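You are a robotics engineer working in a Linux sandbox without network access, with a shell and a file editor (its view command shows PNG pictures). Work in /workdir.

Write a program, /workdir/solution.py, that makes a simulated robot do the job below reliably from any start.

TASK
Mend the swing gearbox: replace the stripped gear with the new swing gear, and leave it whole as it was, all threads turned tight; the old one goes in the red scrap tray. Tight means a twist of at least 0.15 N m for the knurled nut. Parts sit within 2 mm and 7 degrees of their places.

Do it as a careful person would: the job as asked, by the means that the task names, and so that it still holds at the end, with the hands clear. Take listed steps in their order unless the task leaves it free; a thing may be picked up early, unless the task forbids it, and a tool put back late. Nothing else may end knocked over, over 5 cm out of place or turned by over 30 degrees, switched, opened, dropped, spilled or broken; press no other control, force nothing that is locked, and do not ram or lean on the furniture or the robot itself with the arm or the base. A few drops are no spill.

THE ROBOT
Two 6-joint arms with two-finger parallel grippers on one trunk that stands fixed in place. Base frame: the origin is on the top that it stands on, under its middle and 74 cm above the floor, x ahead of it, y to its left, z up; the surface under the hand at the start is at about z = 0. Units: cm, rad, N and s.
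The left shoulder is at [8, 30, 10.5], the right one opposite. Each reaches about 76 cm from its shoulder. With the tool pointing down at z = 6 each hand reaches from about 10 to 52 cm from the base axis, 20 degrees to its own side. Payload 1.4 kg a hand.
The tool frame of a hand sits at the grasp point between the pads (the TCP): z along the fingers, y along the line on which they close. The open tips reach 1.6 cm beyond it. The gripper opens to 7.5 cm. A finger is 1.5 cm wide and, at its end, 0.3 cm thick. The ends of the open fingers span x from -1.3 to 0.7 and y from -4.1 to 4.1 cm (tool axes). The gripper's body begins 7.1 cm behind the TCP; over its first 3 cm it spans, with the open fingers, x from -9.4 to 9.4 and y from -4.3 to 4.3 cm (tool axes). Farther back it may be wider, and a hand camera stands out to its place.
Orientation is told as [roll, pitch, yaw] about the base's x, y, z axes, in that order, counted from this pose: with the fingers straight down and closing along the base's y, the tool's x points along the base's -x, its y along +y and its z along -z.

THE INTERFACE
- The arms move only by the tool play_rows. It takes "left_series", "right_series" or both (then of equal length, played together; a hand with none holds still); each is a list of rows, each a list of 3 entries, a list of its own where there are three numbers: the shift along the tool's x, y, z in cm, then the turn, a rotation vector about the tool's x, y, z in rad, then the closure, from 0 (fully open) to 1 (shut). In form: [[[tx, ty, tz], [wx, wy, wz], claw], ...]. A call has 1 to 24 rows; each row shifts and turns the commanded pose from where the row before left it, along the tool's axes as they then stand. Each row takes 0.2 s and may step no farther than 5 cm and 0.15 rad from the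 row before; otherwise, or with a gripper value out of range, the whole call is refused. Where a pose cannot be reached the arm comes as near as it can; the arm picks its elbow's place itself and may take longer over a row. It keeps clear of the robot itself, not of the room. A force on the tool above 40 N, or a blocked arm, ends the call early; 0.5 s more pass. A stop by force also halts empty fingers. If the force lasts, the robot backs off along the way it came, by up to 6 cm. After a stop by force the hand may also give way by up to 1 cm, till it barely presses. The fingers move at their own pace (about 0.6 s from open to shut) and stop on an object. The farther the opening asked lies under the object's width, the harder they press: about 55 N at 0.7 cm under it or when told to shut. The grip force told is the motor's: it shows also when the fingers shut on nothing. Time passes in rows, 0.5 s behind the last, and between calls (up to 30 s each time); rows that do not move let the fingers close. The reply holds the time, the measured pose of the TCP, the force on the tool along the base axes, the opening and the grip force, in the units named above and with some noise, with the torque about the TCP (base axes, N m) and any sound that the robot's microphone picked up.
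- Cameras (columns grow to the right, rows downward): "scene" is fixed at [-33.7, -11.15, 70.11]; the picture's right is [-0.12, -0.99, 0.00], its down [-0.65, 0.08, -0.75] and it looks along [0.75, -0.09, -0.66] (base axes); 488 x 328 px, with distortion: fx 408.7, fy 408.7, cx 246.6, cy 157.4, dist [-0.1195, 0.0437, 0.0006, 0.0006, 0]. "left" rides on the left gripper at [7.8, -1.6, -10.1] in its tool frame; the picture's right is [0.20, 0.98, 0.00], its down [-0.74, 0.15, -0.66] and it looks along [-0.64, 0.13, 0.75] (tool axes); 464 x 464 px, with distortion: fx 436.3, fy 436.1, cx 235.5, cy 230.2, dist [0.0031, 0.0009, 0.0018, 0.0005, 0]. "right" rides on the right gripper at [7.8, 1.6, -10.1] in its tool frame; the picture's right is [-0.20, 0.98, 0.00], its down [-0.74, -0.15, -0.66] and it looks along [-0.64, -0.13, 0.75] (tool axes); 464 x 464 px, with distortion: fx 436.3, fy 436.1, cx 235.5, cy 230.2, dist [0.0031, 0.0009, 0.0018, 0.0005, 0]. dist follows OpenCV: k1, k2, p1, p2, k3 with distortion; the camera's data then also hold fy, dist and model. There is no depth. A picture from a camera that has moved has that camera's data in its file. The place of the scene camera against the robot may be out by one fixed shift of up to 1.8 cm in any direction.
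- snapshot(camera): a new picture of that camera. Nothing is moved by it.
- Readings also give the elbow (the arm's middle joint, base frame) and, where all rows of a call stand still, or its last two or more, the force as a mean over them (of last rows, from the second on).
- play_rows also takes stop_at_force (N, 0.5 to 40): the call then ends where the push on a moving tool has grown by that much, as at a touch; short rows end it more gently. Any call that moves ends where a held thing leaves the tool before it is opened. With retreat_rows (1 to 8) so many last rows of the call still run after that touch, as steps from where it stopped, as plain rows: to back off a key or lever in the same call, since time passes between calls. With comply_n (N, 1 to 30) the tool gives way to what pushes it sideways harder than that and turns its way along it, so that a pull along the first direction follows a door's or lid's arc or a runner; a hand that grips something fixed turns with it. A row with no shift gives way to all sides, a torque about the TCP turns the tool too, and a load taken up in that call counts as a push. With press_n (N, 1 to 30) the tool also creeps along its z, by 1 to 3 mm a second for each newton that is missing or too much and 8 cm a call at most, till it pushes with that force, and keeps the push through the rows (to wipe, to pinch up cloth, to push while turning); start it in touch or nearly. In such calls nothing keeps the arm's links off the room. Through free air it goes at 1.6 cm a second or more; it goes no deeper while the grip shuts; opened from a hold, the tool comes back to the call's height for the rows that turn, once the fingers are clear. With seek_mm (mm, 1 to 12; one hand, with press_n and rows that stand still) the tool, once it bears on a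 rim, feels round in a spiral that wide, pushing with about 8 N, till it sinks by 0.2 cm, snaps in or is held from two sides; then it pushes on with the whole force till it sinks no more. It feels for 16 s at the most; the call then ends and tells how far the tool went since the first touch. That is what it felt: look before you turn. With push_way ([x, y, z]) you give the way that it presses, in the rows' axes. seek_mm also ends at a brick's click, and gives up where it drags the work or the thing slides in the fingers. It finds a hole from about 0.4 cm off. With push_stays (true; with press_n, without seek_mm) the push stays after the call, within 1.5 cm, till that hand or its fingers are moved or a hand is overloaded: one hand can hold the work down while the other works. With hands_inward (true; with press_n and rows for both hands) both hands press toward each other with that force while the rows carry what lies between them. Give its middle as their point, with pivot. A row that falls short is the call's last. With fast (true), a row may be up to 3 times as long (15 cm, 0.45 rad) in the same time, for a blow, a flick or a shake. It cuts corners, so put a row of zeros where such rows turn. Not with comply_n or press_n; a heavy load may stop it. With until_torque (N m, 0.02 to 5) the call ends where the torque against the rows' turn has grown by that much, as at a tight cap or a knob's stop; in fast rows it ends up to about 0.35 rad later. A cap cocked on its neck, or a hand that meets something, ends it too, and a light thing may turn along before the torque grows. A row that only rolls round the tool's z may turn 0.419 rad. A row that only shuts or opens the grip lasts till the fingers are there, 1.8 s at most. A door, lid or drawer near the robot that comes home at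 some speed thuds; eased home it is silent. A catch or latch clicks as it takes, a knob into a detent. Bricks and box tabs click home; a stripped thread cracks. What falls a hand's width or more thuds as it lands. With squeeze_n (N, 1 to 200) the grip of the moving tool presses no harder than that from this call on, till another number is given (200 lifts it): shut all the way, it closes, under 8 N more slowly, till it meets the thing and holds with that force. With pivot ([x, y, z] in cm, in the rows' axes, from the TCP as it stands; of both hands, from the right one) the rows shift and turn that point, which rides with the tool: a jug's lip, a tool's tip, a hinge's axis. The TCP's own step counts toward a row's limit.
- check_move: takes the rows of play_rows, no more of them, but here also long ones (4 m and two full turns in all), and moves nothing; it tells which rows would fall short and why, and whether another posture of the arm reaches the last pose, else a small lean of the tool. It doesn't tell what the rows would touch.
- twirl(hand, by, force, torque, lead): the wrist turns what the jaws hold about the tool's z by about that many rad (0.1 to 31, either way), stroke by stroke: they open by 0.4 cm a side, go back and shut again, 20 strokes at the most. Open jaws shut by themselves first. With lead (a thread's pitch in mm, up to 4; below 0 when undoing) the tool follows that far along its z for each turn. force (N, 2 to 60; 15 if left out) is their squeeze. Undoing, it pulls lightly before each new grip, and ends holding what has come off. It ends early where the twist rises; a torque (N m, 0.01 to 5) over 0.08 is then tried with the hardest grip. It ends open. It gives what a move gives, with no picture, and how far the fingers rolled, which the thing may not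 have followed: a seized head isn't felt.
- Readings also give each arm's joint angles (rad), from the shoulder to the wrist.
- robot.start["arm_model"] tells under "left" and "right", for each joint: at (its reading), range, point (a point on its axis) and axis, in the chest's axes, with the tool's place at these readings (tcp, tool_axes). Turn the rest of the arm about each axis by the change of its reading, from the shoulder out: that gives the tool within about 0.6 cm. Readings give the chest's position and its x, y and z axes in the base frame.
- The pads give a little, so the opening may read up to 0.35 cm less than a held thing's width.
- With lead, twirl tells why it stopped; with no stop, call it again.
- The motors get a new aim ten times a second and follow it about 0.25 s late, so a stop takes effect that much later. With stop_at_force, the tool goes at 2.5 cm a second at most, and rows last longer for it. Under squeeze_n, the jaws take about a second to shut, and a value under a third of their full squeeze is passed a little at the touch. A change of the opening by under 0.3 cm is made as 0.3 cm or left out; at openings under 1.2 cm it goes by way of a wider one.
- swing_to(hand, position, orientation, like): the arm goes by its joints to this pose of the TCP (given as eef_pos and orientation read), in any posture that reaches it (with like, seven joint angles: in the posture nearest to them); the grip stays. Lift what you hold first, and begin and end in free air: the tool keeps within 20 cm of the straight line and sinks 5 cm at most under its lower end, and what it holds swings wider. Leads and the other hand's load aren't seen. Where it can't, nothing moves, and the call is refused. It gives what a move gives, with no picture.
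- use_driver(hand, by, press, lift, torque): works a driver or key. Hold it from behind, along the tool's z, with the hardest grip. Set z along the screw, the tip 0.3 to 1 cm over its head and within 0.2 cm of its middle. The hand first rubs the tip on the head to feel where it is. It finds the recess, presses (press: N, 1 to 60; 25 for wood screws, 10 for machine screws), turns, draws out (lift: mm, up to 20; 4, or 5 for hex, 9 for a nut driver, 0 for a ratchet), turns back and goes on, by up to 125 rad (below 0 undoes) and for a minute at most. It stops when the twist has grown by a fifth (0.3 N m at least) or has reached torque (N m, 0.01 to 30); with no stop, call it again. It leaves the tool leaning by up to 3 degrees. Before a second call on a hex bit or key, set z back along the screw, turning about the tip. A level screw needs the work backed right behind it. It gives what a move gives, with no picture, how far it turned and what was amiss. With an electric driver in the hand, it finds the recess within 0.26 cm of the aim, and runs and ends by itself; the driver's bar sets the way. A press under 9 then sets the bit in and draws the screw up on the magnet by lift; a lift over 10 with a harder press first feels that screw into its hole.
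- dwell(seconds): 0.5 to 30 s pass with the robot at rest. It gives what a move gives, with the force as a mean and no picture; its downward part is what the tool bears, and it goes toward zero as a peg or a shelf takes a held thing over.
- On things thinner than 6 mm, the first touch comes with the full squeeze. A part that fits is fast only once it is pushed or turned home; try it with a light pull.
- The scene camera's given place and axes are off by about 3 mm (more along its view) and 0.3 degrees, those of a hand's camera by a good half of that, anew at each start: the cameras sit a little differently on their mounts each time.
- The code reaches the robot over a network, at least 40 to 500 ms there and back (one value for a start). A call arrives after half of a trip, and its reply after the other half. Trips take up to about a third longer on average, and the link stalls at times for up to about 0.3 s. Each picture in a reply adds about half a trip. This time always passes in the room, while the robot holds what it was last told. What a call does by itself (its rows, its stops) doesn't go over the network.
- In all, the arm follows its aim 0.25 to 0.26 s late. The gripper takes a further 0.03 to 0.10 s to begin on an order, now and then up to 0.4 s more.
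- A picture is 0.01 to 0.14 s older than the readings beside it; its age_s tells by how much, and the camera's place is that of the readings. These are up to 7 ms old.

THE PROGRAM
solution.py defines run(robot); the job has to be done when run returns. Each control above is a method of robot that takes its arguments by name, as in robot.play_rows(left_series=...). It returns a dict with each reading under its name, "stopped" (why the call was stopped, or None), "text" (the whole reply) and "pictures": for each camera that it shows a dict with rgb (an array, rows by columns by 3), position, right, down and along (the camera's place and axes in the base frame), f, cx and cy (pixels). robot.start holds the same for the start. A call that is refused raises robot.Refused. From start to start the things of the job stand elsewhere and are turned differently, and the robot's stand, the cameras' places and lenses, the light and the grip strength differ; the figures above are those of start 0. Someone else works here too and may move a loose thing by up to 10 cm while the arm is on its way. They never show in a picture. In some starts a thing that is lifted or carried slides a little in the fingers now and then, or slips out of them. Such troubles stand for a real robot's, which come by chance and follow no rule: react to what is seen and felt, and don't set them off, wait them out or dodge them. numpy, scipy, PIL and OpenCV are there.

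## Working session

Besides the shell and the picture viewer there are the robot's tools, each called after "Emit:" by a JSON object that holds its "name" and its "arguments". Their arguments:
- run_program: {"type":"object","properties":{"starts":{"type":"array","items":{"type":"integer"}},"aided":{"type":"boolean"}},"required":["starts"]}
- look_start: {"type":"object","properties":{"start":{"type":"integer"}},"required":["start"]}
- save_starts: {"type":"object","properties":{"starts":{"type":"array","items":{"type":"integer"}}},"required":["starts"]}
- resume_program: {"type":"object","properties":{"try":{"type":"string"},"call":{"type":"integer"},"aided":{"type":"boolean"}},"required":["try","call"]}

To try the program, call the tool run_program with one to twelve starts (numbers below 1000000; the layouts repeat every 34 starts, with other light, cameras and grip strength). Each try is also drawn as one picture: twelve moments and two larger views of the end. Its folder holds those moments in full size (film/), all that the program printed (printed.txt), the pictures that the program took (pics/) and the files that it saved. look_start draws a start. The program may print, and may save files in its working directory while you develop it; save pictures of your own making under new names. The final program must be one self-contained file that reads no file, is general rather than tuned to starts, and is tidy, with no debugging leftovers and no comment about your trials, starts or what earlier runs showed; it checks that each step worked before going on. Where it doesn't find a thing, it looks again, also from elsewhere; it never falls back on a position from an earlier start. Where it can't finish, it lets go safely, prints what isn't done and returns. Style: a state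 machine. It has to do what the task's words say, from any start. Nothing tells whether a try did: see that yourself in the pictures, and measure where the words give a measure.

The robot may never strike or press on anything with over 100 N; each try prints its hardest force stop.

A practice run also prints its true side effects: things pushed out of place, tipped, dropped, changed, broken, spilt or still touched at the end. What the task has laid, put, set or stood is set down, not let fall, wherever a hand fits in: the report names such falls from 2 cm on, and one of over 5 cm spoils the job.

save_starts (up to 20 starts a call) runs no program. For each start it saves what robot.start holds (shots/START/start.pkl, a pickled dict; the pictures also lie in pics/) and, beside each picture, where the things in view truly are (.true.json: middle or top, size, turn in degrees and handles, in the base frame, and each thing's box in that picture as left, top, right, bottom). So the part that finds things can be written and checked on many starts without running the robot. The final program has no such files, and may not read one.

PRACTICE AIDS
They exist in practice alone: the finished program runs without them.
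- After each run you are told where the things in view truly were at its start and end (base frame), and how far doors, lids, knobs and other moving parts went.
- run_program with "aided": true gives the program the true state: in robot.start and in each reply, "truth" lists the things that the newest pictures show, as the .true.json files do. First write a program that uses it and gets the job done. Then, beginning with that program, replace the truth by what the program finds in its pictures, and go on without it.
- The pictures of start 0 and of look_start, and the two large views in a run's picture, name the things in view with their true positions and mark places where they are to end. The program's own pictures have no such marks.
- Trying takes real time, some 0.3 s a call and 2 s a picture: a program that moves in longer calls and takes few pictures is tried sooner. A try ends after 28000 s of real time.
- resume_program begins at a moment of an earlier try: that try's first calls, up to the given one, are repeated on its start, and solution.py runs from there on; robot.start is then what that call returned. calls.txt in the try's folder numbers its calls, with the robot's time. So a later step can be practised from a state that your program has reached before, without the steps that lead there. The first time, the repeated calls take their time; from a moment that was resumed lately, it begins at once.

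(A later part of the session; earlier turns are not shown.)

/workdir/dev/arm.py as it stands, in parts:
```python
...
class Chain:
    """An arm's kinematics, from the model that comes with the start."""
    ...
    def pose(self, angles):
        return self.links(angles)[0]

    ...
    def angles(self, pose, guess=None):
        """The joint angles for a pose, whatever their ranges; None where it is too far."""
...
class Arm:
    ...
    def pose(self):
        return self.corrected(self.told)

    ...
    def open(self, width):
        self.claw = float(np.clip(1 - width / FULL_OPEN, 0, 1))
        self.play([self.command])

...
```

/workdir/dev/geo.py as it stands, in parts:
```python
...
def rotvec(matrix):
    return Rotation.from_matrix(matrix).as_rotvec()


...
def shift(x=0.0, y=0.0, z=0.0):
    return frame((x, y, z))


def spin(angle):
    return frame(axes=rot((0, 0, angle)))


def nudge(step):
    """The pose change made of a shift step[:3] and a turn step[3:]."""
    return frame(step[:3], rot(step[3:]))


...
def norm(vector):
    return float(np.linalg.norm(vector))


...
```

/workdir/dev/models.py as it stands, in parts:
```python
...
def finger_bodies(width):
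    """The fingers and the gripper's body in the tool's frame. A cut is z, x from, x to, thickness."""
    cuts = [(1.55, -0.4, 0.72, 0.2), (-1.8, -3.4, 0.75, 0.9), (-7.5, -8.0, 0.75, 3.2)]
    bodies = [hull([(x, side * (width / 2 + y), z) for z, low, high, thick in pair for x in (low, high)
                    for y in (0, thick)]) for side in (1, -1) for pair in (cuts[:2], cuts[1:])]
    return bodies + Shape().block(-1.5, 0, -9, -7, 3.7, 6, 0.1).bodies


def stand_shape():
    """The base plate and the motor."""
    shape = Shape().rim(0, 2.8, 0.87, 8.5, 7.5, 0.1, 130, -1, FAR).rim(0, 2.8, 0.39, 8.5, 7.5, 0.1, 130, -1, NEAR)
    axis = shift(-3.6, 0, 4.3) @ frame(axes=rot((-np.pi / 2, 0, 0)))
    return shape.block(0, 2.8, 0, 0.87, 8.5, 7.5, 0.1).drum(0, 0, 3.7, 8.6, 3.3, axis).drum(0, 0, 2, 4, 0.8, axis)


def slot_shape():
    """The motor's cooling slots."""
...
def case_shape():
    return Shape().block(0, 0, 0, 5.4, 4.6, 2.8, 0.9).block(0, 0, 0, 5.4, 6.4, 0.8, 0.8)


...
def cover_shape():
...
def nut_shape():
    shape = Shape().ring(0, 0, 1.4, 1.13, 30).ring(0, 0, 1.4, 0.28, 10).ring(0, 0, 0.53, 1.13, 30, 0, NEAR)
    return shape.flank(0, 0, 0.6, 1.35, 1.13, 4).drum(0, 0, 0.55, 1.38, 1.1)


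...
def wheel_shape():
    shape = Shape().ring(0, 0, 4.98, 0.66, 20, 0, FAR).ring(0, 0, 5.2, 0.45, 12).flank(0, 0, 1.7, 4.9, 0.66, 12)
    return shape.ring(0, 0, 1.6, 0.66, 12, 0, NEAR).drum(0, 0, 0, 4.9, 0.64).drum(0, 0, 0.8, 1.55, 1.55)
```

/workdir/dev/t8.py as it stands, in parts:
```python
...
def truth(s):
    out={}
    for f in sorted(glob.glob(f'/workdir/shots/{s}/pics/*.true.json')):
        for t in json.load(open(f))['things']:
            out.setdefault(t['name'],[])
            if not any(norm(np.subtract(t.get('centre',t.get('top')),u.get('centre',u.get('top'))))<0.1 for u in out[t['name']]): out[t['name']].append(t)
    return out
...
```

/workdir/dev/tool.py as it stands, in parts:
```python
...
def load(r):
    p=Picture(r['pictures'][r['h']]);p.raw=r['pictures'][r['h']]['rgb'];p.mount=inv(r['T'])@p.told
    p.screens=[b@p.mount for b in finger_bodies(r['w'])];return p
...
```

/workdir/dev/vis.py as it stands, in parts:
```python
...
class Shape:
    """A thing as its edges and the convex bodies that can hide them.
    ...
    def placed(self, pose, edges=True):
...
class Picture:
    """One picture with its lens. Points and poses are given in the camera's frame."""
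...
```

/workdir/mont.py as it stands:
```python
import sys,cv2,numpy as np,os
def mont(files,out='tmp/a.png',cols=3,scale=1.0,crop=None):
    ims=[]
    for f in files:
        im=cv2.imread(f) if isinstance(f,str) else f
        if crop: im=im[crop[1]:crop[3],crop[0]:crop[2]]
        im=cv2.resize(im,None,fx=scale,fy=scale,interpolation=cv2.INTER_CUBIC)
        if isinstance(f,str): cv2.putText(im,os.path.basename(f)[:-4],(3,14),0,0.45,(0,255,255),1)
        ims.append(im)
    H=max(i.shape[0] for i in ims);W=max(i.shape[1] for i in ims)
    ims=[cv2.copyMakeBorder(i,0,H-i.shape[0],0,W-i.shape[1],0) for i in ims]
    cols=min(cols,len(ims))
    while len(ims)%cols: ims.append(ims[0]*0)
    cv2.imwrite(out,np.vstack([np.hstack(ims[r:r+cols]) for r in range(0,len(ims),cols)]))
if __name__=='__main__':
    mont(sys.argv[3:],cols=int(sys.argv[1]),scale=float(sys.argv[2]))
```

Emit:
{"name": "run_program", "arguments": {"starts": [34,35,36,38,39,40,42,44,45,46,47,48]}}

```text
start 34: the simulator could not run this start; take another

start 35: the program ran to its end; ended at 99 s after 59 calls; force stops 0; side effects: none; picture: runs/020_start35/film.png
truly, at the start (base frame, cm): swing gear case middle [24.3, 19.0, 3.8], turned -122.0 degrees; new swing gear middle [26.0, 43.3, 1.5], turned -83.0 degrees; worm wheel middle [22.7, 21.7, 5.6], turned -122.0 degrees; gearbox cover middle [22.0, 20.5, 6.5], turned -122.0 degrees; knurled nut middle [24.9, 25.2, 7.0], turned -122.0 degrees; knurled nut middle [19.0, 15.7, 7.0], turned -122.0 degrees; scrap top [28.5, -8.9, 0.4], turned -116.0 degrees; gearbox leaflet middle [56.1, 15.0, 13.3], turned -95.0 degrees; blue spares tray middle [26.0, 43.3, 0.6], turned -83.0 degrees; red scrap tray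 middle [28.5, -8.9, 1.2], turned -116.0 degrees
truly, at the end (base frame, cm): swing gear case middle [24.3, 19.0, 3.8], turned -122.0 degrees; worm wheel middle [22.7, 21.7, 5.6], turned -122.0 degrees; gearbox cover middle [22.0, 20.5, 6.5], turned -122.0 degrees; knurled nut middle [24.9, 25.2, 7.0], turned -122.0 degrees; knurled nut middle [19.0, 15.7, 7.0], turned -122.0 degrees; scrap top [28.5, -8.9, 0.4], turned -116.0 degrees; red scrap tray middle [28.5, -8.9, 1.2], turned -116.0 degrees; gearbox leaflet middle [56.1, 15.0, 13.3], turned -95.0 degrees
left mount 0.93 [0.  0.2 0.1]
right mount 0.98 [-0.2  0.1  0. ]
time 98.4 real 45.904802083969116

start 36: the program ran to its end; ended at 85 s after 58 calls; force stops 0; side effects: none; picture: runs/020_start36/film.png
truly, at the start (base frame, cm): swing gear case middle [28.5, -13.6, 3.8], turned -64.0 degrees; new swing gear middle [21.9, 8.2, 1.5], turned -51.0 degrees; gearbox cover middle [26.0, -14.9, 6.5], turned -64.0 degrees; knurled nut middle [23.5, -9.8, 7.0], turned -64.0 degrees; knurled nut middle [28.4, -19.9, 7.0], turned -64.0 degrees; scrap top [55.0, -27.7, 0.4], turned -52.0 degrees; red scrap tray middle [55.0, -27.7, 1.2], turned -52.0 degrees; blue spares tray middle [21.9, 8.2, 0.6], turned -51.0 degrees; gearbox leaflet middle [56.2, 8.0, 13.3], turned -53.0 degrees
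truly, at the end (base frame, cm): swing gear case middle [28.5, -13.6, 3.8], turned -64.0 degrees; gearbox cover middle [26.0, -14.9, 6.5], turned -64.0 degrees; knurled nut middle [23.5, -9.8, 7.0], turned -64.0 degrees; knurled nut middle [28.4, -19.9, 7.0], turned -64.0 degrees; scrap top [55.0, -27.7, 0.4], turned -52.0 degrees; red scrap tray middle [55.0, -27.7, 1.2], turned -52.0 degrees; blue spares tray middle [21.9, 8.2, 0.6], turned -51.0 degrees; gearbox leaflet middle [56.2, 8.0, 13.3], turned -53.0 degrees
left mount 0.91 [ 0.2 -0.3 -0.2]
right mount 0.87 [ 0.1 -0.1 -0. ]
time 84.8 real 42.17979192733765

start 38: the program ran to its end; ended at 98 s after 58 calls; force stops 0; side effects: none; picture: runs/020_start38/film.png
truly, at the start (base frame, cm): swing gear case middle [21.6, 14.5, 3.8], turned -119.0 degrees; new swing gear middle [34.6, 40.8, 1.5], turned -89.0 degrees; worm wheel middle [19.8, 17.1, 5.6], turned -119.0 degrees; gearbox cover middle [19.2, 15.8, 6.5], turned -119.0 degrees; knurled nut middle [21.9, 20.7, 7.0], turned -119.0 degrees; knurled nut middle [16.4, 11.0, 7.0], turned -119.0 degrees; scrap top [34.0, -9.3, 0.4], turned -78.0 degrees; blue spares tray middle [34.6, 40.8, 0.6], turned -89.0 degrees; gearbox leaflet middle [59.2, 19.3, 13.3], turned -98.0 degrees; red scrap tray middle [34.0, -9.3, 1.2], turned -78.0 degrees
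truly, at the end (base frame, cm): swing gear case middle [21.6, 14.5, 3.8], turned -119.0 degrees; new swing gear middle [34.6, 40.8, 1.5], turned -89.0 degrees; worm wheel middle [19.8, 17.1, 5.6], turned -119.0 degrees; gearbox cover middle [19.2, 15.8, 6.5], turned -119.0 degrees; knurled nut middle [21.9, 20.7, 7.0], turned -119.0 degrees; knurled nut middle [16.4, 11.0, 7.0], turned -119.0 degrees; scrap top [34.0, -9.3, 0.4], turned -78.0 degrees; red scrap tray middle [34.0, -9.3, 1.2], turned -78.0 degrees; gearbox leaflet middle [59.2, 19.3, 13.3], turned -98.0 degrees
left mount 0.91 [ 0.4  0.1 -0.5]
right mount 0.98 [0.  0.  0.2]
time 97.4 real 45.95790457725525

start 39: the program ran to its end; ended at 89 s after 58 calls; force stops 0; side effects: none; picture: runs/020_start39/film.png
truly, at the start (base frame, cm): swing gear case middle [22.3, 0.1, 3.8], turned -36.0 degrees; new swing gear middle [30.2, 22.0, 1.5], turned -107.0 degrees; gearbox cover middle [20.7, -2.2, 6.5], turned -36.0 degrees; knurled nut middle [16.1, 1.1, 7.0], turned -36.0 degrees; knurled nut middle [25.2, -5.5, 7.0], turned -36.0 degrees; scrap top [28.1, -26.5, 0.4], turned -107.0 degrees; blue spares tray middle [30.2, 22.0, 0.6], turned -107.0 degrees; red scrap tray middle [28.1, -26.5, 1.2], turned -107.0 degrees; gearbox leaflet middle [57.1, -6.0, 13.3], turned -97.0 degrees
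truly, at the end (base frame, cm): swing gear case middle [22.3, 0.1, 3.8], turned -36.0 degrees; new swing gear middle [30.2, 22.0, 1.5], turned -107.0 degrees; gearbox cover middle [20.7, -2.2, 6.5], turned -36.0 degrees; knurled nut middle [16.1, 1.1, 7.0], turned -36.0 degrees; knurled nut middle [25.2, -5.5, 7.0], turned -36.0 degrees; scrap top [28.1, -26.5, 0.4], turned -107.0 degrees; red scrap tray middle [28.1, -26.5, 1.2], turned -107.0 degrees; blue spares tray middle [30.2, 22.0, 0.6], turned -107.0 degrees; gearbox leaflet middle [57.1, -6.0, 13.3], turned -97.0 degrees
left mount 0.97 [-0.1 -0.2  0.2]
right mount 0.86 [ 0.3  0.  -0.3]
time 88.8 real 45.215654611587524

start 40: the program ran to its end; ended at 80 s after 57 calls; force stops 0; side effects: none; picture: runs/020_start40/film.png
truly, at the start (base frame, cm): swing gear case middle [38.3, 24.8, 3.8], turned 167.0 degrees; new swing gear middle [56.3, 38.5, 1.5], turned -137.0 degrees; worm wheel middle [40.3, 27.2, 5.6], turned 167.0 degrees; gearbox cover middle [39.0, 27.6, 6.5], turned 167.0 degrees; knurled nut middle [44.4, 26.3, 7.0], turned 167.0 degrees; knurled nut middle [33.5, 28.8, 7.0], turned 167.0 degrees; scrap top [22.8, 2.9, 0.4], turned -107.0 degrees; blue spares tray middle [56.3, 38.5, 0.6], turned -137.0 degrees; red scrap tray middle [22.8, 2.9, 1.2], turned -107.0 degrees; gearbox leaflet middle [60.1, -0.3, 13.3], turned -133.0 degrees
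truly, at the end (base frame, cm): swing gear case middle [38.3, 24.8, 3.8], turned 167.0 degrees; new swing gear middle [56.3, 38.5, 1.5], turned -137.0 degrees; knurled nut middle [44.4, 26.3, 7.0], turned 167.0 degrees; scrap top [22.8, 2.9, 0.4], turned -107.0 degrees; red scrap tray middle [22.8, 2.9, 1.2], turned -107.0 degrees; gearbox leaflet middle [60.1, -0.3, 13.3], turned -133.0 degrees
left mount 0.94 [ 0.3  0.  -0.2]
right mount 0.96 [ 0.   0.1 -0.3]
time 79.5 real 41.7138569355011

start 42: the program ran to its end; ended at 97 s after 58 calls; force stops 0; side effects: none; picture: runs/020_start42/film.png
truly, at the start (base frame, cm): swing gear case middle [27.6, -15.9, 3.8], turned -9.0 degrees; new swing gear middle [19.3, 5.8, 1.5], turned -51.0 degrees; worm wheel middle [25.8, -18.5, 5.6], turned -9.0 degrees; gearbox cover middle [27.2, -18.7, 6.5], turned -9.0 degrees; knurled nut middle [21.7, -17.8, 7.0], turned -9.0 degrees; knurled nut middle [32.7, -19.5, 7.0], turned -9.0 degrees; scrap top [55.4, -28.1, 0.4], turned -42.0 degrees; red scrap tray middle [55.4, -28.1, 1.2], turned -42.0 degrees; blue spares tray middle [19.3, 5.8, 0.6], turned -51.0 degrees; gearbox leaflet middle [55.1, 7.8, 13.3], turned -60.0 degrees
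truly, at the end (base frame, cm): swing gear case middle [27.6, -15.9, 3.8], turned -9.0 degrees; new swing gear middle [19.3, 5.8, 1.5], turned -51.0 degrees; worm wheel middle [25.8, -18.5, 5.6], turned -9.0 degrees; gearbox cover middle [27.2, -18.7, 6.5], turned -9.0 degrees; knurled nut middle [21.7, -17.8, 7.0], turned -9.0 degrees; knurled nut middle [32.7, -19.5, 7.0], turned -9.0 degrees; scrap top [55.4, -28.1, 0.4], turned -42.0 degrees; red scrap tray middle [55.4, -28.1, 1.2], turned -42.0 degrees; gearbox leaflet middle [55.1, 7.8, 13.3], turned -60.0 degrees; blue spares tray middle [19.3, 5.8, 0.6], turned -51.0 degrees
left mount 0.89 [-0.   0.2  0.1]
right mount 0.88 [ 0.1 -0.2 -0.3]
time 96.8 real 46.186532735824585

start 44: the program ran to its end; ended at 84 s after 57 calls; force stops 0; side effects: none; picture: runs/020_start44/film.png
truly, at the start (base frame, cm): swing gear case middle [38.4, 24.9, 3.8], turned -158.0 degrees; new swing gear middle [59.8, 36.4, 1.5], turned -144.0 degrees; worm wheel middle [38.7, 28.0, 5.6], turned -158.0 degrees; gearbox cover middle [37.4, 27.5, 6.5], turned -158.0 degrees; knurled nut middle [42.6, 29.6, 7.0], turned -158.0 degrees; knurled nut middle [32.2, 25.5, 7.0], turned -158.0 degrees; blue spares tray middle [59.8, 36.4, 0.6], turned -144.0 degrees; gearbox leaflet middle [59.5, 2.7, 13.3], turned -132.0 degrees; red scrap tray middle [19.8, 1.8, 1.2], turned -144.0 degrees
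truly, at the end (base frame, cm): swing gear case middle [38.4, 24.9, 3.8], turned -158.0 degrees; new swing gear middle [59.8, 36.4, 1.5], turned -144.0 degrees; gearbox cover middle [37.4, 27.5, 6.5], turned -158.0 degrees; knurled nut middle [32.2, 25.5, 7.0], turned -158.0 degrees; scrap top [19.8, 1.8, 0.4], turned -144.0 degrees; red scrap tray middle [19.8, 1.8, 1.2], turned -144.0 degrees; gearbox leaflet middle [59.5, 2.7, 13.3], turned -132.0 degrees
left mount 0.95 [-0.   0.1  0.1]
right mount 0.83 [ 0.  -0.  -0.1]
time 83.3 real 43.52392220497131

start 45: the program ran to its end; ended at 96 s after 58 calls; force stops 0; side effects: none; picture: runs/020_start45/film.png
truly, at the start (base frame, cm): swing gear case middle [21.6, 6.6, 3.8], turned -86.0 degrees; new swing gear middle [34.0, 26.8, 1.5], turned -75.0 degrees; worm wheel middle [18.7, 7.8, 5.6], turned -86.0 degrees; gearbox cover middle [18.8, 6.4, 6.5], turned -86.0 degrees; knurled nut middle [18.4, 12.0, 7.0], turned -86.0 degrees; knurled nut middle [19.1, 0.8, 7.0], turned -86.0 degrees; scrap top [31.7, -21.5, 0.4], turned -125.0 degrees; blue spares tray middle [34.0, 26.8, 0.6], turned -75.0 degrees; red scrap tray middle [31.7, -21.5, 1.2], turned -125.0 degrees; gearbox leaflet middle [60.7, -0.7, 13.3], turned -93.0 degrees
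truly, at the end (base frame, cm): swing gear case middle [21.6, 6.6, 3.8], turned -86.0 degrees; new swing gear middle [34.0, 26.8, 1.5], turned -75.0 degrees; gearbox cover middle [18.8, 6.4, 6.5], turned -86.0 degrees; knurled nut middle [19.1, 0.8, 7.0], turned -86.0 degrees; scrap top [31.7, -21.5, 0.4], turned -125.0 degrees; red scrap tray middle [31.7, -21.5, 1.2], turned -125.0 degrees; gearbox leaflet middle [60.7, -0.7, 13.3], turned -93.0 degrees; blue spares tray middle [34.0, 26.8, 0.6], turned -75.0 degrees
left mount 0.97 [ 0.   0.1 -0.2]
right mount 0.96 [ 0.  -0.1  0. ]
time 95.5 real 44.84546422958374

start 46: the program ran to its end; ended at 101 s after 58 calls; force stops 0; side effects: none; picture: runs/020_start46/film.png
truly, at the start (base frame, cm): swing gear case middle [30.2, -10.9, 3.8], turned -22.0 degrees; new swing gear middle [19.6, 9.6, 1.5], turned -42.0 degrees; worm wheel middle [27.9, -13.0, 5.6], turned -22.0 degrees; gearbox cover middle [29.2, -13.5, 6.5], turned -22.0 degrees; knurled nut middle [24.0, -11.4, 7.0], turned -22.0 degrees; knurled nut middle [34.4, -15.6, 7.0], turned -22.0 degrees; scrap top [54.0, -28.1, 0.4], turned -32.0 degrees; red scrap tray middle [54.0, -28.1, 1.2], turned -32.0 degrees; blue spares tray middle [19.6, 9.6, 0.6], turned -42.0 degrees; gearbox leaflet middle [56.8, 7.0, 13.3], turned -54.0 degrees
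truly, at the end (base frame, cm): swing gear case middle [30.2, -10.9, 3.8], turned -22.0 degrees; new swing gear middle [19.6, 9.6, 1.5], turned -42.0 degrees; worm wheel middle [27.9, -13.0, 5.6], turned -22.0 degrees; gearbox cover middle [29.2, -13.5, 6.5], turned -22.0 degrees; knurled nut middle [24.0, -11.4, 7.0], turned -22.0 degrees; knurled nut middle [34.4, -15.6, 7.0], turned -22.0 degrees; scrap top [54.0, -28.1, 0.4], turned -32.0 degrees; red scrap tray middle [54.0, -28.1, 1.2], turned -32.0 degrees; blue spares tray middle [19.6, 9.6, 0.6], turned -42.0 degrees; gearbox leaflet middle [56.8, 7.0, 13.3], turned -54.0 degrees
left mount 0.91 [ 0.  -0.1  0.1]
right mount 0.84 [ 0.2  0.2 -0.2]
time 100.1 real 47.92169141769409

start 47: the program ran to its end; ended at 97 s after 58 calls; force stops 0; side effects: none; picture: runs/020_start47/film.png
truly, at the start (base frame, cm): swing gear case middle [33.1, -15.4, 3.8], turned -16.0 degrees; new swing gear middle [23.0, 5.7, 1.5], turned -33.0 degrees; gearbox cover middle [32.3, -18.1, 6.5], turned -16.0 degrees; knurled nut middle [26.9, -16.6, 7.0], turned -16.0 degrees; scrap top [51.8, -26.1, 0.4], turned -48.0 degrees; red scrap tray middle [51.8, -26.1, 1.2], turned -48.0 degrees; blue spares tray middle [23.0, 5.7, 0.6], turned -33.0 degrees; gearbox leaflet middle [55.9, 10.3, 13.3], turned -49.0 degrees
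truly, at the end (base frame, cm): swing gear case middle [33.1, -15.4, 3.8], turned -16.0 degrees; new swing gear middle [23.0, 5.7, 1.5], turned -33.0 degrees; gearbox cover middle [32.3, -18.1, 6.5], turned -16.0 degrees; knurled nut middle [26.9, -16.6, 7.0], turned -16.0 degrees; scrap top [51.8, -26.1, 0.4], turned -48.0 degrees; red scrap tray middle [51.8, -26.1, 1.2], turned -48.0 degrees; blue spares tray middle [23.0, 5.7, 0.6], turned -33.0 degrees; gearbox leaflet middle [55.9, 10.3, 13.3], turned -49.0 degrees
left mount 0.91 [ 0.   0.2 -0.2]
right mount 0.80 [0.2 0.  0. ]
time 96.5 real 45.889649629592896

start 48: the program ran to its end; ended at 102 s after 58 calls; force stops 0; side effects: none; picture: runs/020_start48/film.png
truly, at the start (base frame, cm): swing gear case middle [32.2, 19.7, 3.8], turned -137.0 degrees; new swing gear middle [56.6, 38.0, 1.5], turned -164.0 degrees; worm wheel middle [31.3, 22.7, 5.6], turned -137.0 degrees; gearbox cover middle [30.2, 21.7, 6.5], turned -137.0 degrees; knurled nut middle [34.3, 25.5, 7.0], turned -137.0 degrees; knurled nut middle [26.2, 17.9, 7.0], turned -137.0 degrees; scrap top [21.9, 2.7, 0.4], turned -150.0 degrees; blue spares tray middle [56.6, 38.0, 0.6], turned -164.0 degrees; gearbox leaflet middle [57.7, 2.3, 13.3], turned -131.0 degrees; red scrap tray middle [21.9, 2.7, 1.2], turned -150.0 degrees
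truly, at the end (base frame, cm): swing gear case middle [32.2, 19.7, 3.8], turned -137.0 degrees; new swing gear middle [56.6, 38.0, 1.5], turned -164.0 degrees; worm wheel middle [31.3, 22.7, 5.6], turned -137.0 degrees; gearbox cover middle [30.2, 21.7, 6.5], turned -137.0 degrees; knurled nut middle [34.3, 25.5, 7.0], turned -137.0 degrees; knurled nut middle [26.2, 17.9, 7.0], turned -137.0 degrees; scrap top [21.9, 2.7, 0.4], turned -150.0 degrees; red scrap tray middle [21.9, 2.7, 1.2], turned -150.0 degrees; gearbox leaflet middle [57.7, 2.3, 13.3], turned -131.0 degrees
left mount 0.97 [ 0.2  0.2 -0.2]
right mount 0.79 [ 0.1  0.  -0. ]
time 101.3 real 47.708383083343506
```

```bash
cd /workdir; python3 mont.py 7 0.48 runs/019_start37/pics/*.png; ls runs/019_start37/pics | head -60 | tr '\n' ' '
```

```text
000_left.json 000_left.png 000_right.json 000_right.png 000_scene.json 000_scene.png 004_left.json 004_left.png 006_left.json 006_left.png 008_left.json 008_left.png 011_left.json 011_left.png 013_left.json 013_left.png 017_right.json 017_right.png 019_right.json 019_right.png 021_right.json 021_right.png 024_right.json 024_right.png 026_right.json 026_right.png 027_scene.json 027_scene.png 029_left.json 029_left.png 034_left.json 034_left.png 036_left.json 036_left.png 039_left.json 039_left.png 041_left.json 041_left.png 044_left.json 044_left.png 046_left.json 046_left.png 049_left.json 049_left.png 051_left.json 051_left.png 054_left.json 054_left.png 056_left.json 056_left.png 059_left.json 059_left.png 062_left.json 062_left.png 065_left.json 065_left.png 068_left.json 068_left.png 070_left.json 070_left.png 
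```

View /workdir/tmp/a.png

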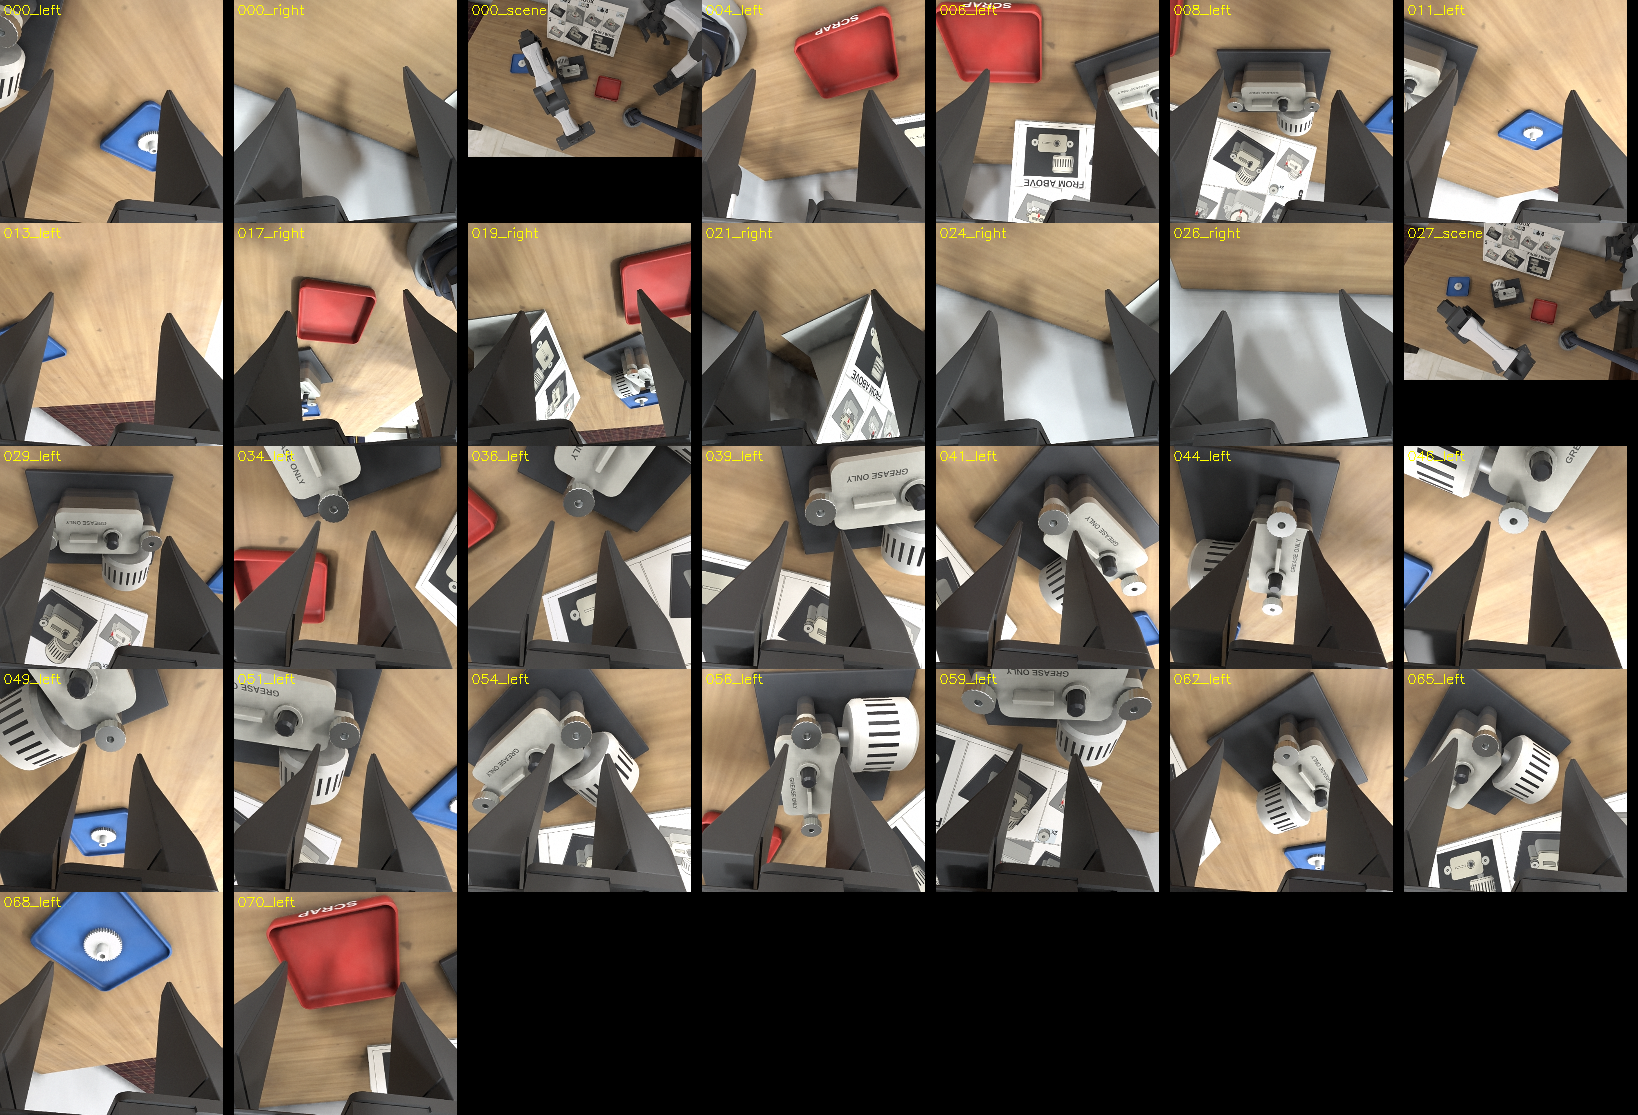

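```bash
cd /workdir/dev && cat > data.py <<'EOF'
import pickle,glob,re
from arm import *
from t8 import truth
np.set_printoptions(precision=2,suppress=True,linewidth=200)
def runs(pat='0[12][09]'):
    out={}
    for d in sorted(glob.glob('/workdir/runs/019_*/log.pkl')+glob.glob('/workdir/runs/020_*/log.pkl')+glob.glob('/workdir/runs/021_*/log.pkl')):
        out[int(re.search(r'start(\d+)',d).group(1))]=d
    return out
def trueG(S):
    t=truth(S%34);c=t['swing gear case'][0]
    return shift(*c['centre'][:2])@spin(np.radians(c['yaw']))@shift(0,-2.8)
def pic(r):
    if 'scene' in r: p=Picture(r['scene']);p.pose=p.told;p.raw=r['scene']['rgb'];return p
    p=Picture(r['pictures'][r['h']]);p.raw=r['pictures'][r['h']]['rgb'];p.pose=r['pose'];p.screens=[b@r['mount'] for b in finger_bodies(r['w'])];return p
def whole():
    return Shape(stand_shape(),case_shape(),cover_shape().placed(shift(z=5.4)),wheel_shape().placed(shift(-1.4,0,3)),*[nut_shape().placed(shift(x,0,6.3)) for x in(5.6,-5.6)])
EOF
cat > t15.py <<'EOF'
from data import *
import sys,time
from scipy.optimize import least_squares
from multiprocessing import Pool
def one(a):
    S,f=a;L=pickle.load(open(f,'rb'));G=trueG(S);sh=whole();sh2=Shape(sh,slot_shape());rng=np.random.default_rng(0)
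    st=[r for r in L if r['tag']=='scene'][0]['start'];R=[r for r in L if r['tag'] in('box','nut','lean','side')];ch=Chain(st,R[0]['h'])
    obs=[];x=np.zeros(9)
    def cam(r,e): return ch.pose(ch.angles(r['T'],r['q'])+e)@r['mount']
    def Gx(x): return G@shift(x[6],x[7])@spin(x[8])
    def res(x,obs):
        out=[x[:6]/0.04,x[6:8]/0.05,x[8:]/0.006]
        for r,T,s in obs: out.append(gap(inv(cam(r,x[:6]))@Gx(x),T)/[.15,.15,.15,.01,.01,.01])
        return np.concatenate(out)
    for r in R:
        p=pic(r);E=inv(cam(r,x[:6]))@Gx(x);k=4 if not obs else 1
        c=[]
        for j in range(24 if not obs else 5):
            T0=nudge(rng.normal(size=6)*[0,0,.15,.008,.008,.008]*k*(j>0))@E
            c.append(p.fit(sh,T0,E,np.array([.4,.4,.4,.02,.02,.02])*k,(14,9,6,4,3)))
        T=max(c,key=lambda b:b[1])[0];T,s=p.fit(sh2,T,E,np.array([.4,.4,.4,.02,.02,.02])*k,(3,2,2))
        if s>0.45: obs.append((r,T,s));x=least_squares(res,x,args=(obs,),loss='soft_l1').x
        r['fit']=(T,s)
    out=f'{S} e(deg) {np.degrees(x[:6])} g {x[6:8]} shares {np.array([r["fit"][1] for r in R])}\n'
    tools=[];raw=[]
    for r,T,s in obs:
        true=Gx(x)@inv(T)@inv(r['mount']);m=cam(r,x[:6])@inv(r['mount'])
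        tools.append(np.r_[true[:3,3]-m[:3,3],np.degrees(rotvec(true[:3,:3]@m[:3,:3].T))]);raw.append([norm(true[:3,3]-r['T'][:3,3]),np.degrees(norm(gap(true,r['T'])[3:]))])
    out+=f'   raw mean {np.mean(raw,0)} resid rms {np.sqrt(np.mean(np.square(tools),0))} max {abs(np.array(tools)).max(0)}'
    pickle.dump([(r['T'],r['q'],r['mount'],r['tag'])+r['fit'] for r in R],open(f'/workdir/tmp/fits{S}.pkl','wb'))
    return out
if __name__=='__main__':
    t=time.time()
    with Pool(2) as P:
        for o in P.imap(one,runs().items()): print(o)
    print(time.time()-t)
EOF
OMP_NUM_THREADS=1 python3 t15.py
```

```text
37 e(deg) [ 1.78 -2.08  2.02 -2.79  2.   -1.19] g [-0.01  0.05] shares [0.89 0.74 0.8  0.82 0.87 0.83 0.83 0.87 0.83 0.88 0.85 0.84 0.81 0.87]
   raw mean [0.58 4.52] resid rms [0.07 0.18 0.1  0.15 0.13 0.2 ] max [0.13 0.38 0.19 0.34 0.22 0.33]
41 e(deg) [ 0.22  0.83 -0.76  1.22  2.47  2.86] g [-0.01 -0.02] shares [0.83 0.81 0.8  0.76 0.8  0.83 0.81 0.8  0.82 0.81 0.79 0.79 0.86 0.81]
   raw mean [0.56 3.86] resid rms [0.08 0.08 0.06 0.2  0.14 0.14] max [0.2  0.2  0.1  0.41 0.3  0.27]
43 e(deg) [-0.49  0.97 -0.29  1.04  1.15 -0.34] g [-0.   -0.02] shares [0.83 0.85 0.79 0.8  0.82 0.79 0.85 0.8  0.77 0.83 0.82 0.81 0.85 0.84]
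   raw mean [0.68 2.15] resid rms [0.06 0.1  0.06 0.25 0.19 0.2 ] max [0.14 0.21 0.11 0.55 0.42 0.45]
35 e(deg) [ 0.46 -1.29  0.77 -0.66  0.9   4.15] g [-0.    0.07] shares [0.85 0.88 0.8  0.83 0.91 0.86 0.82 0.81 0.81 0.83 0.79 0.79 0.84 0.86]
   raw mean [0.31 4.02] resid rms [0.1  0.11 0.08 0.21 0.16 0.12] max [0.24 0.22 0.15 0.37 0.34 0.25]
36 e(deg) [-1.57  1.9  -1.24  2.49  0.03  0.31] g [-0.01 -0.09] shares [0.91 0.85 0.87 0.85 0.9  0.85 0.85 0.84 0.83 0.88 0.85 0.82 0.9  0.84]
   raw mean [0.83 3.67] resid rms [0.06 0.19 0.1  0.34 0.22 0.14] max [0.12 0.35 0.18 0.71 0.54 0.28]
38 e(deg) [-1.3   0.16 -0.1   1.4   1.27  5.2 ] g [ 0.02 -0.02] shares [0.89 0.83 0.87 0.84 0.86 0.86 0.81 0.83 0.83 0.85 0.8  0.84 0.84 0.81]
   raw mean [0.85 6.71] resid rms [0.04 0.08 0.03 0.14 0.11 0.18] max [0.11 0.19 0.07 0.27 0.23 0.25]
39 e(deg) [ 1.37 -0.2   0.28 -1.12  1.11 -0.55] g [0.01 0.01] shares [0.84 0.79 0.85 0.79 0.84 0.84 0.83 0.81 0.8  0.82 0.83 0.78 0.78 0.84]
   raw mean [0.57 2.45] resid rms [0.07 0.07 0.07 0.14 0.18 0.16] max [0.15 0.11 0.17 0.28 0.33 0.28]
40 e(deg) [ 0.32  0.76 -0.94  1.49  1.25  1.83] g [ 0.08 -0.  ] shares [0.78 0.83 0.85 0.85 0.83 0.86 0.87 0.79 0.81 0.84 0.84 0.82 0.83 0.86]
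   raw mean [0.26 2.45] resid rms [0.09 0.1  0.09 0.11 0.11 0.12] max [0.2  0.25 0.15 0.25 0.18 0.22]
42 e(deg) [-0.87  0.53 -0.41  0.83 -1.59 -2.59] g [-0.04 -0.01] shares [0.82 0.76 0.75 0.82 0.78 0.82 0.8  0.79 0.86 0.78 0.71 0.8  0.81 0.79]
   raw mean [0.23 2.54] resid rms [0.07 0.07 0.09 0.13 0.15 0.16] max [0.15 0.17 0.19 0.33 0.33 0.29]
44 e(deg) [ 0.68 -2.54  2.29 -2.64  0.11 -1.75] g [-0.09  0.01] shares [0.86 0.81 0.85 0.87 0.8  0.83 0.51 0.82 0.87 0.84 0.84 0.85 0.79 0.87]
   raw mean [0.4  3.79] resid rms [0.1  0.17 0.24 0.11 0.31 0.2 ] max [0.2  0.35 0.46 0.26 1.   0.57]
45 e(deg) [-0.79  1.04 -0.63  1.88  1.06 -3.94] g [-0.02 -0.03] shares [0.83 0.85 0.81 0.81 0.82 0.86 0.82 0.81 0.82 0.76 0.82 0.86 0.88 0.73]
   raw mean [0.97 4.14] resid rms [0.06 0.1  0.06 0.17 0.09 0.19] max [0.11 0.22 0.12 0.36 0.18 0.4 ]
46 e(deg) [-2.13  1.09 -0.63  2.39 -0.45  4.2 ] g [-0.06 -0.04] shares [0.87 0.81 0.77 0.83 0.82 0.87 0.85 0.84 0.89 0.81 0.81 0.86 0.87 0.8 ]
   raw mean [1.05 6.92] resid rms [0.08 0.14 0.12 0.25 0.15 0.15] max [0.15 0.27 0.2  0.49 0.27 0.31]
47 e(deg) [ 1.87 -2.1   1.59 -2.46  0.42 -3.93] g [0.07 0.02] shares [0.87 0.49 0.84 0.86 0.84 0.88 0.84 0.84 0.85 0.84 0.85 0.83 0.87 0.84]
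   raw mean [0.83 6.47] resid rms [0.12 0.18 0.22 0.13 0.28 0.18] max [0.27 0.37 0.59 0.25 0.86 0.32]
48 e(deg) [-0.43  1.73 -1.41  2.08  1.94  4.83] g [ 0.07 -0.07] shares [0.37 0.81 0.84 0.85 0.82 0.79 0.8  0.84 0.83 0.83 0.85 0.84 0.83 0.85]
   raw mean [0.73 6.05] resid rms [0.12 0.21 0.15 0.29 0.12 0.18] max [0.24 0.4  0.26 0.49 0.29 0.31]
45.19879961013794
```

```bash
cd /workdir/dev && cat > t16.py <<'EOF'
from data import *
from scipy.optimize import least_squares
st=pickle.load(open('/workdir/shots/0/start.pkl','rb'))
for S,f in runs().items():
    R=[r for r in pickle.load(open(f'/workdir/tmp/fits{S}.pkl','rb')) if r[5]>0.6];G=trueG(S)
    L=pickle.load(open(f,'rb'));st=[r for r in L if r['tag']=='scene'][0]['start'];ch=Chain(st,L[-1]['h'])
    Q=[ch.angles(r[0],r[1]) for r in R];out=f'{S} dq {abs(np.array(Q)-[r[1] for r in R]).max():.3f}'
    for name,sig in(('e',[1e-3]*6),('base',[1,1,1e-3,1e-3,1e-3,1e-3]),('basez',[1,1,1,1e-3,1e-3,1e-3]),('+mount',[1,1,1,1,1,1])):
        def parts(x):
            Gx=shift(*x[6:9])@G@spin(x[12]);o=[]
            for q,r in zip(Q,R):
                M=shift(*x[9:12])@r[2];true=Gx@inv(r[4])@inv(M);m=ch.pose(q+x[:6]);o.append(np.r_[true[:3,3]-m[:3,3],rotvec(true[:3,:3]@m[:3,:3].T)])
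            return np.array(o)
        def res(x): return np.r_[x[:6]/0.06,x[6:12]/sig,x[12]/.05,(parts(x)/[.05,.05,.05,.004,.004,.004]).ravel()]
        x=least_squares(res,np.zeros(13)).x;o=parts(x)
        out+=f' | {name} {np.sqrt((o[:,:3]**2).sum(1).mean()):.2f} {np.degrees(np.sqrt((o[:,3:]**2).sum(1).mean())):.2f}'
    print(out,'e',np.degrees(x[:6]).round(1),'base',x[6:9],'mount',x[9:12])
EOF
OMP_NUM_THREADS=1 python3 t16.py
```

```text
37 dq 0.003 | e 0.21 0.26 | base 0.08 0.26 | basez 0.08 0.26 | +mount 0.08 0.26 e [ 1.2 -0.1 -0.1 -2.8  2.  -1.9] base [ 1.04 -0.08 -0.06] mount [-0.03 -0.   -0.15]
41 dq 0.005 | e 0.14 0.26 | base 0.11 0.26 | basez 0.10 0.26 | +mount 0.09 0.26 e [ 0.2 -0.1  1.2  0.2  2.5  2.7] base [-0.29 -0.29  0.01] mount [-0.06  0.02 -0.29]
43 dq 0.002 | e 0.13 0.36 | base 0.11 0.36 | basez 0.11 0.36 | +mount 0.10 0.36 e [-0.   0.4  1.   0.4  1.2 -0. ] base [-0.35 -0.15  0.06] mount [-0.03  0.03 -0.36]
35 dq 0.002 | e 0.18 0.28 | base 0.08 0.27 | basez 0.08 0.27 | +mount 0.07 0.27 e [ 0.3 -0.5  0.5 -1.2  1.   4.1] base [ 0.44 -0.17  0.17] mount [-0.05 -0.02 -0.27]
36 dq 0.003 | e 0.24 0.41 | base 0.12 0.41 | basez 0.12 0.41 | +mount 0.11 0.41 e [-0.6  0.2  0.7  2.3  0.1  0.8] base [-0.96 -0.16  0.32] mount [-0.03  0.03 -0.44]
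38 dq 0.002 | e 0.08 0.25 | base 0.07 0.25 | basez 0.06 0.25 | +mount 0.05 0.24 e [-0.3 -0.2  0.2  1.6  1.3  5.7] base [-0.4  -0.14  0.39] mount [-0.03 -0.01 -0.37]
39 dq 0.002 | e 0.10 0.25 | base 0.10 0.25 | basez 0.10 0.25 | +mount 0.09 0.25 e [ 1.   0.1  1.  -2.1  1.2 -1. ] base [ 0.32  0.   -0.15] mount [-0.01  0.01 -0.34]
40 dq 0.002 | e 0.17 0.26 | base 0.09 0.17 | basez 0.09 0.17 | +mount 0.07 0.17 e [ 0.2 -0.3  0.5  1.2  1.3  1.6] base [-0.59  0.15  0.35] mount [-0.04 -0.02 -0.43]
42 dq 0.002 | e 0.14 0.27 | base 0.07 0.25 | basez 0.07 0.25 | +mount 0.06 0.25 e [-0.7 -0.5  1.   0.5 -1.6 -2.9] base [-0.5  -0.19  0.17] mount [-0.04  0.02 -0.36]
44 dq 0.003 | e 0.28 0.37 | base 0.08 0.19 | basez 0.08 0.19 | +mount 0.07 0.19 e [ 0.3 -0.4  0.1 -2.8  0.1 -2.3] base [1.21 0.1  0.15] mount [-0.05 -0.02 -0.25]
45 dq 0.002 | e 0.13 0.28 | base 0.09 0.28 | basez 0.09 0.28 | +mount 0.08 0.27 e [-0.4  0.3  0.6  1.4  1.  -3.6] base [-0.4   0.22  0.17] mount [-0.02 -0.03 -0.4 ]
46 dq 0.004 | e 0.20 0.33 | base 0.09 0.31 | basez 0.09 0.31 | +mount 0.08 0.31 e [-1.2 -0.6  1.5  1.9 -0.4  4.2] base [-0.97 -0.11  0.22] mount [-0.03  0.03 -0.37]
47 dq 0.002 | e 0.25 0.30 | base 0.08 0.21 | basez 0.08 0.21 | +mount 0.06 0.21 e [ 1.  -0.2 -0.2 -2.7  0.4 -4.4] base [1.15 0.07 0.05] mount [-0.06  0.02 -0.14]
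48 dq 0.002 | e 0.30 0.37 | base 0.09 0.35 | basez 0.09 0.35 | +mount 0.07 0.35 e [-0.1 -0.6  1.9  1.2  2.   4.6] base [-1.24  0.24  0.05] mount [-0.06 -0.02 -0.42]
```

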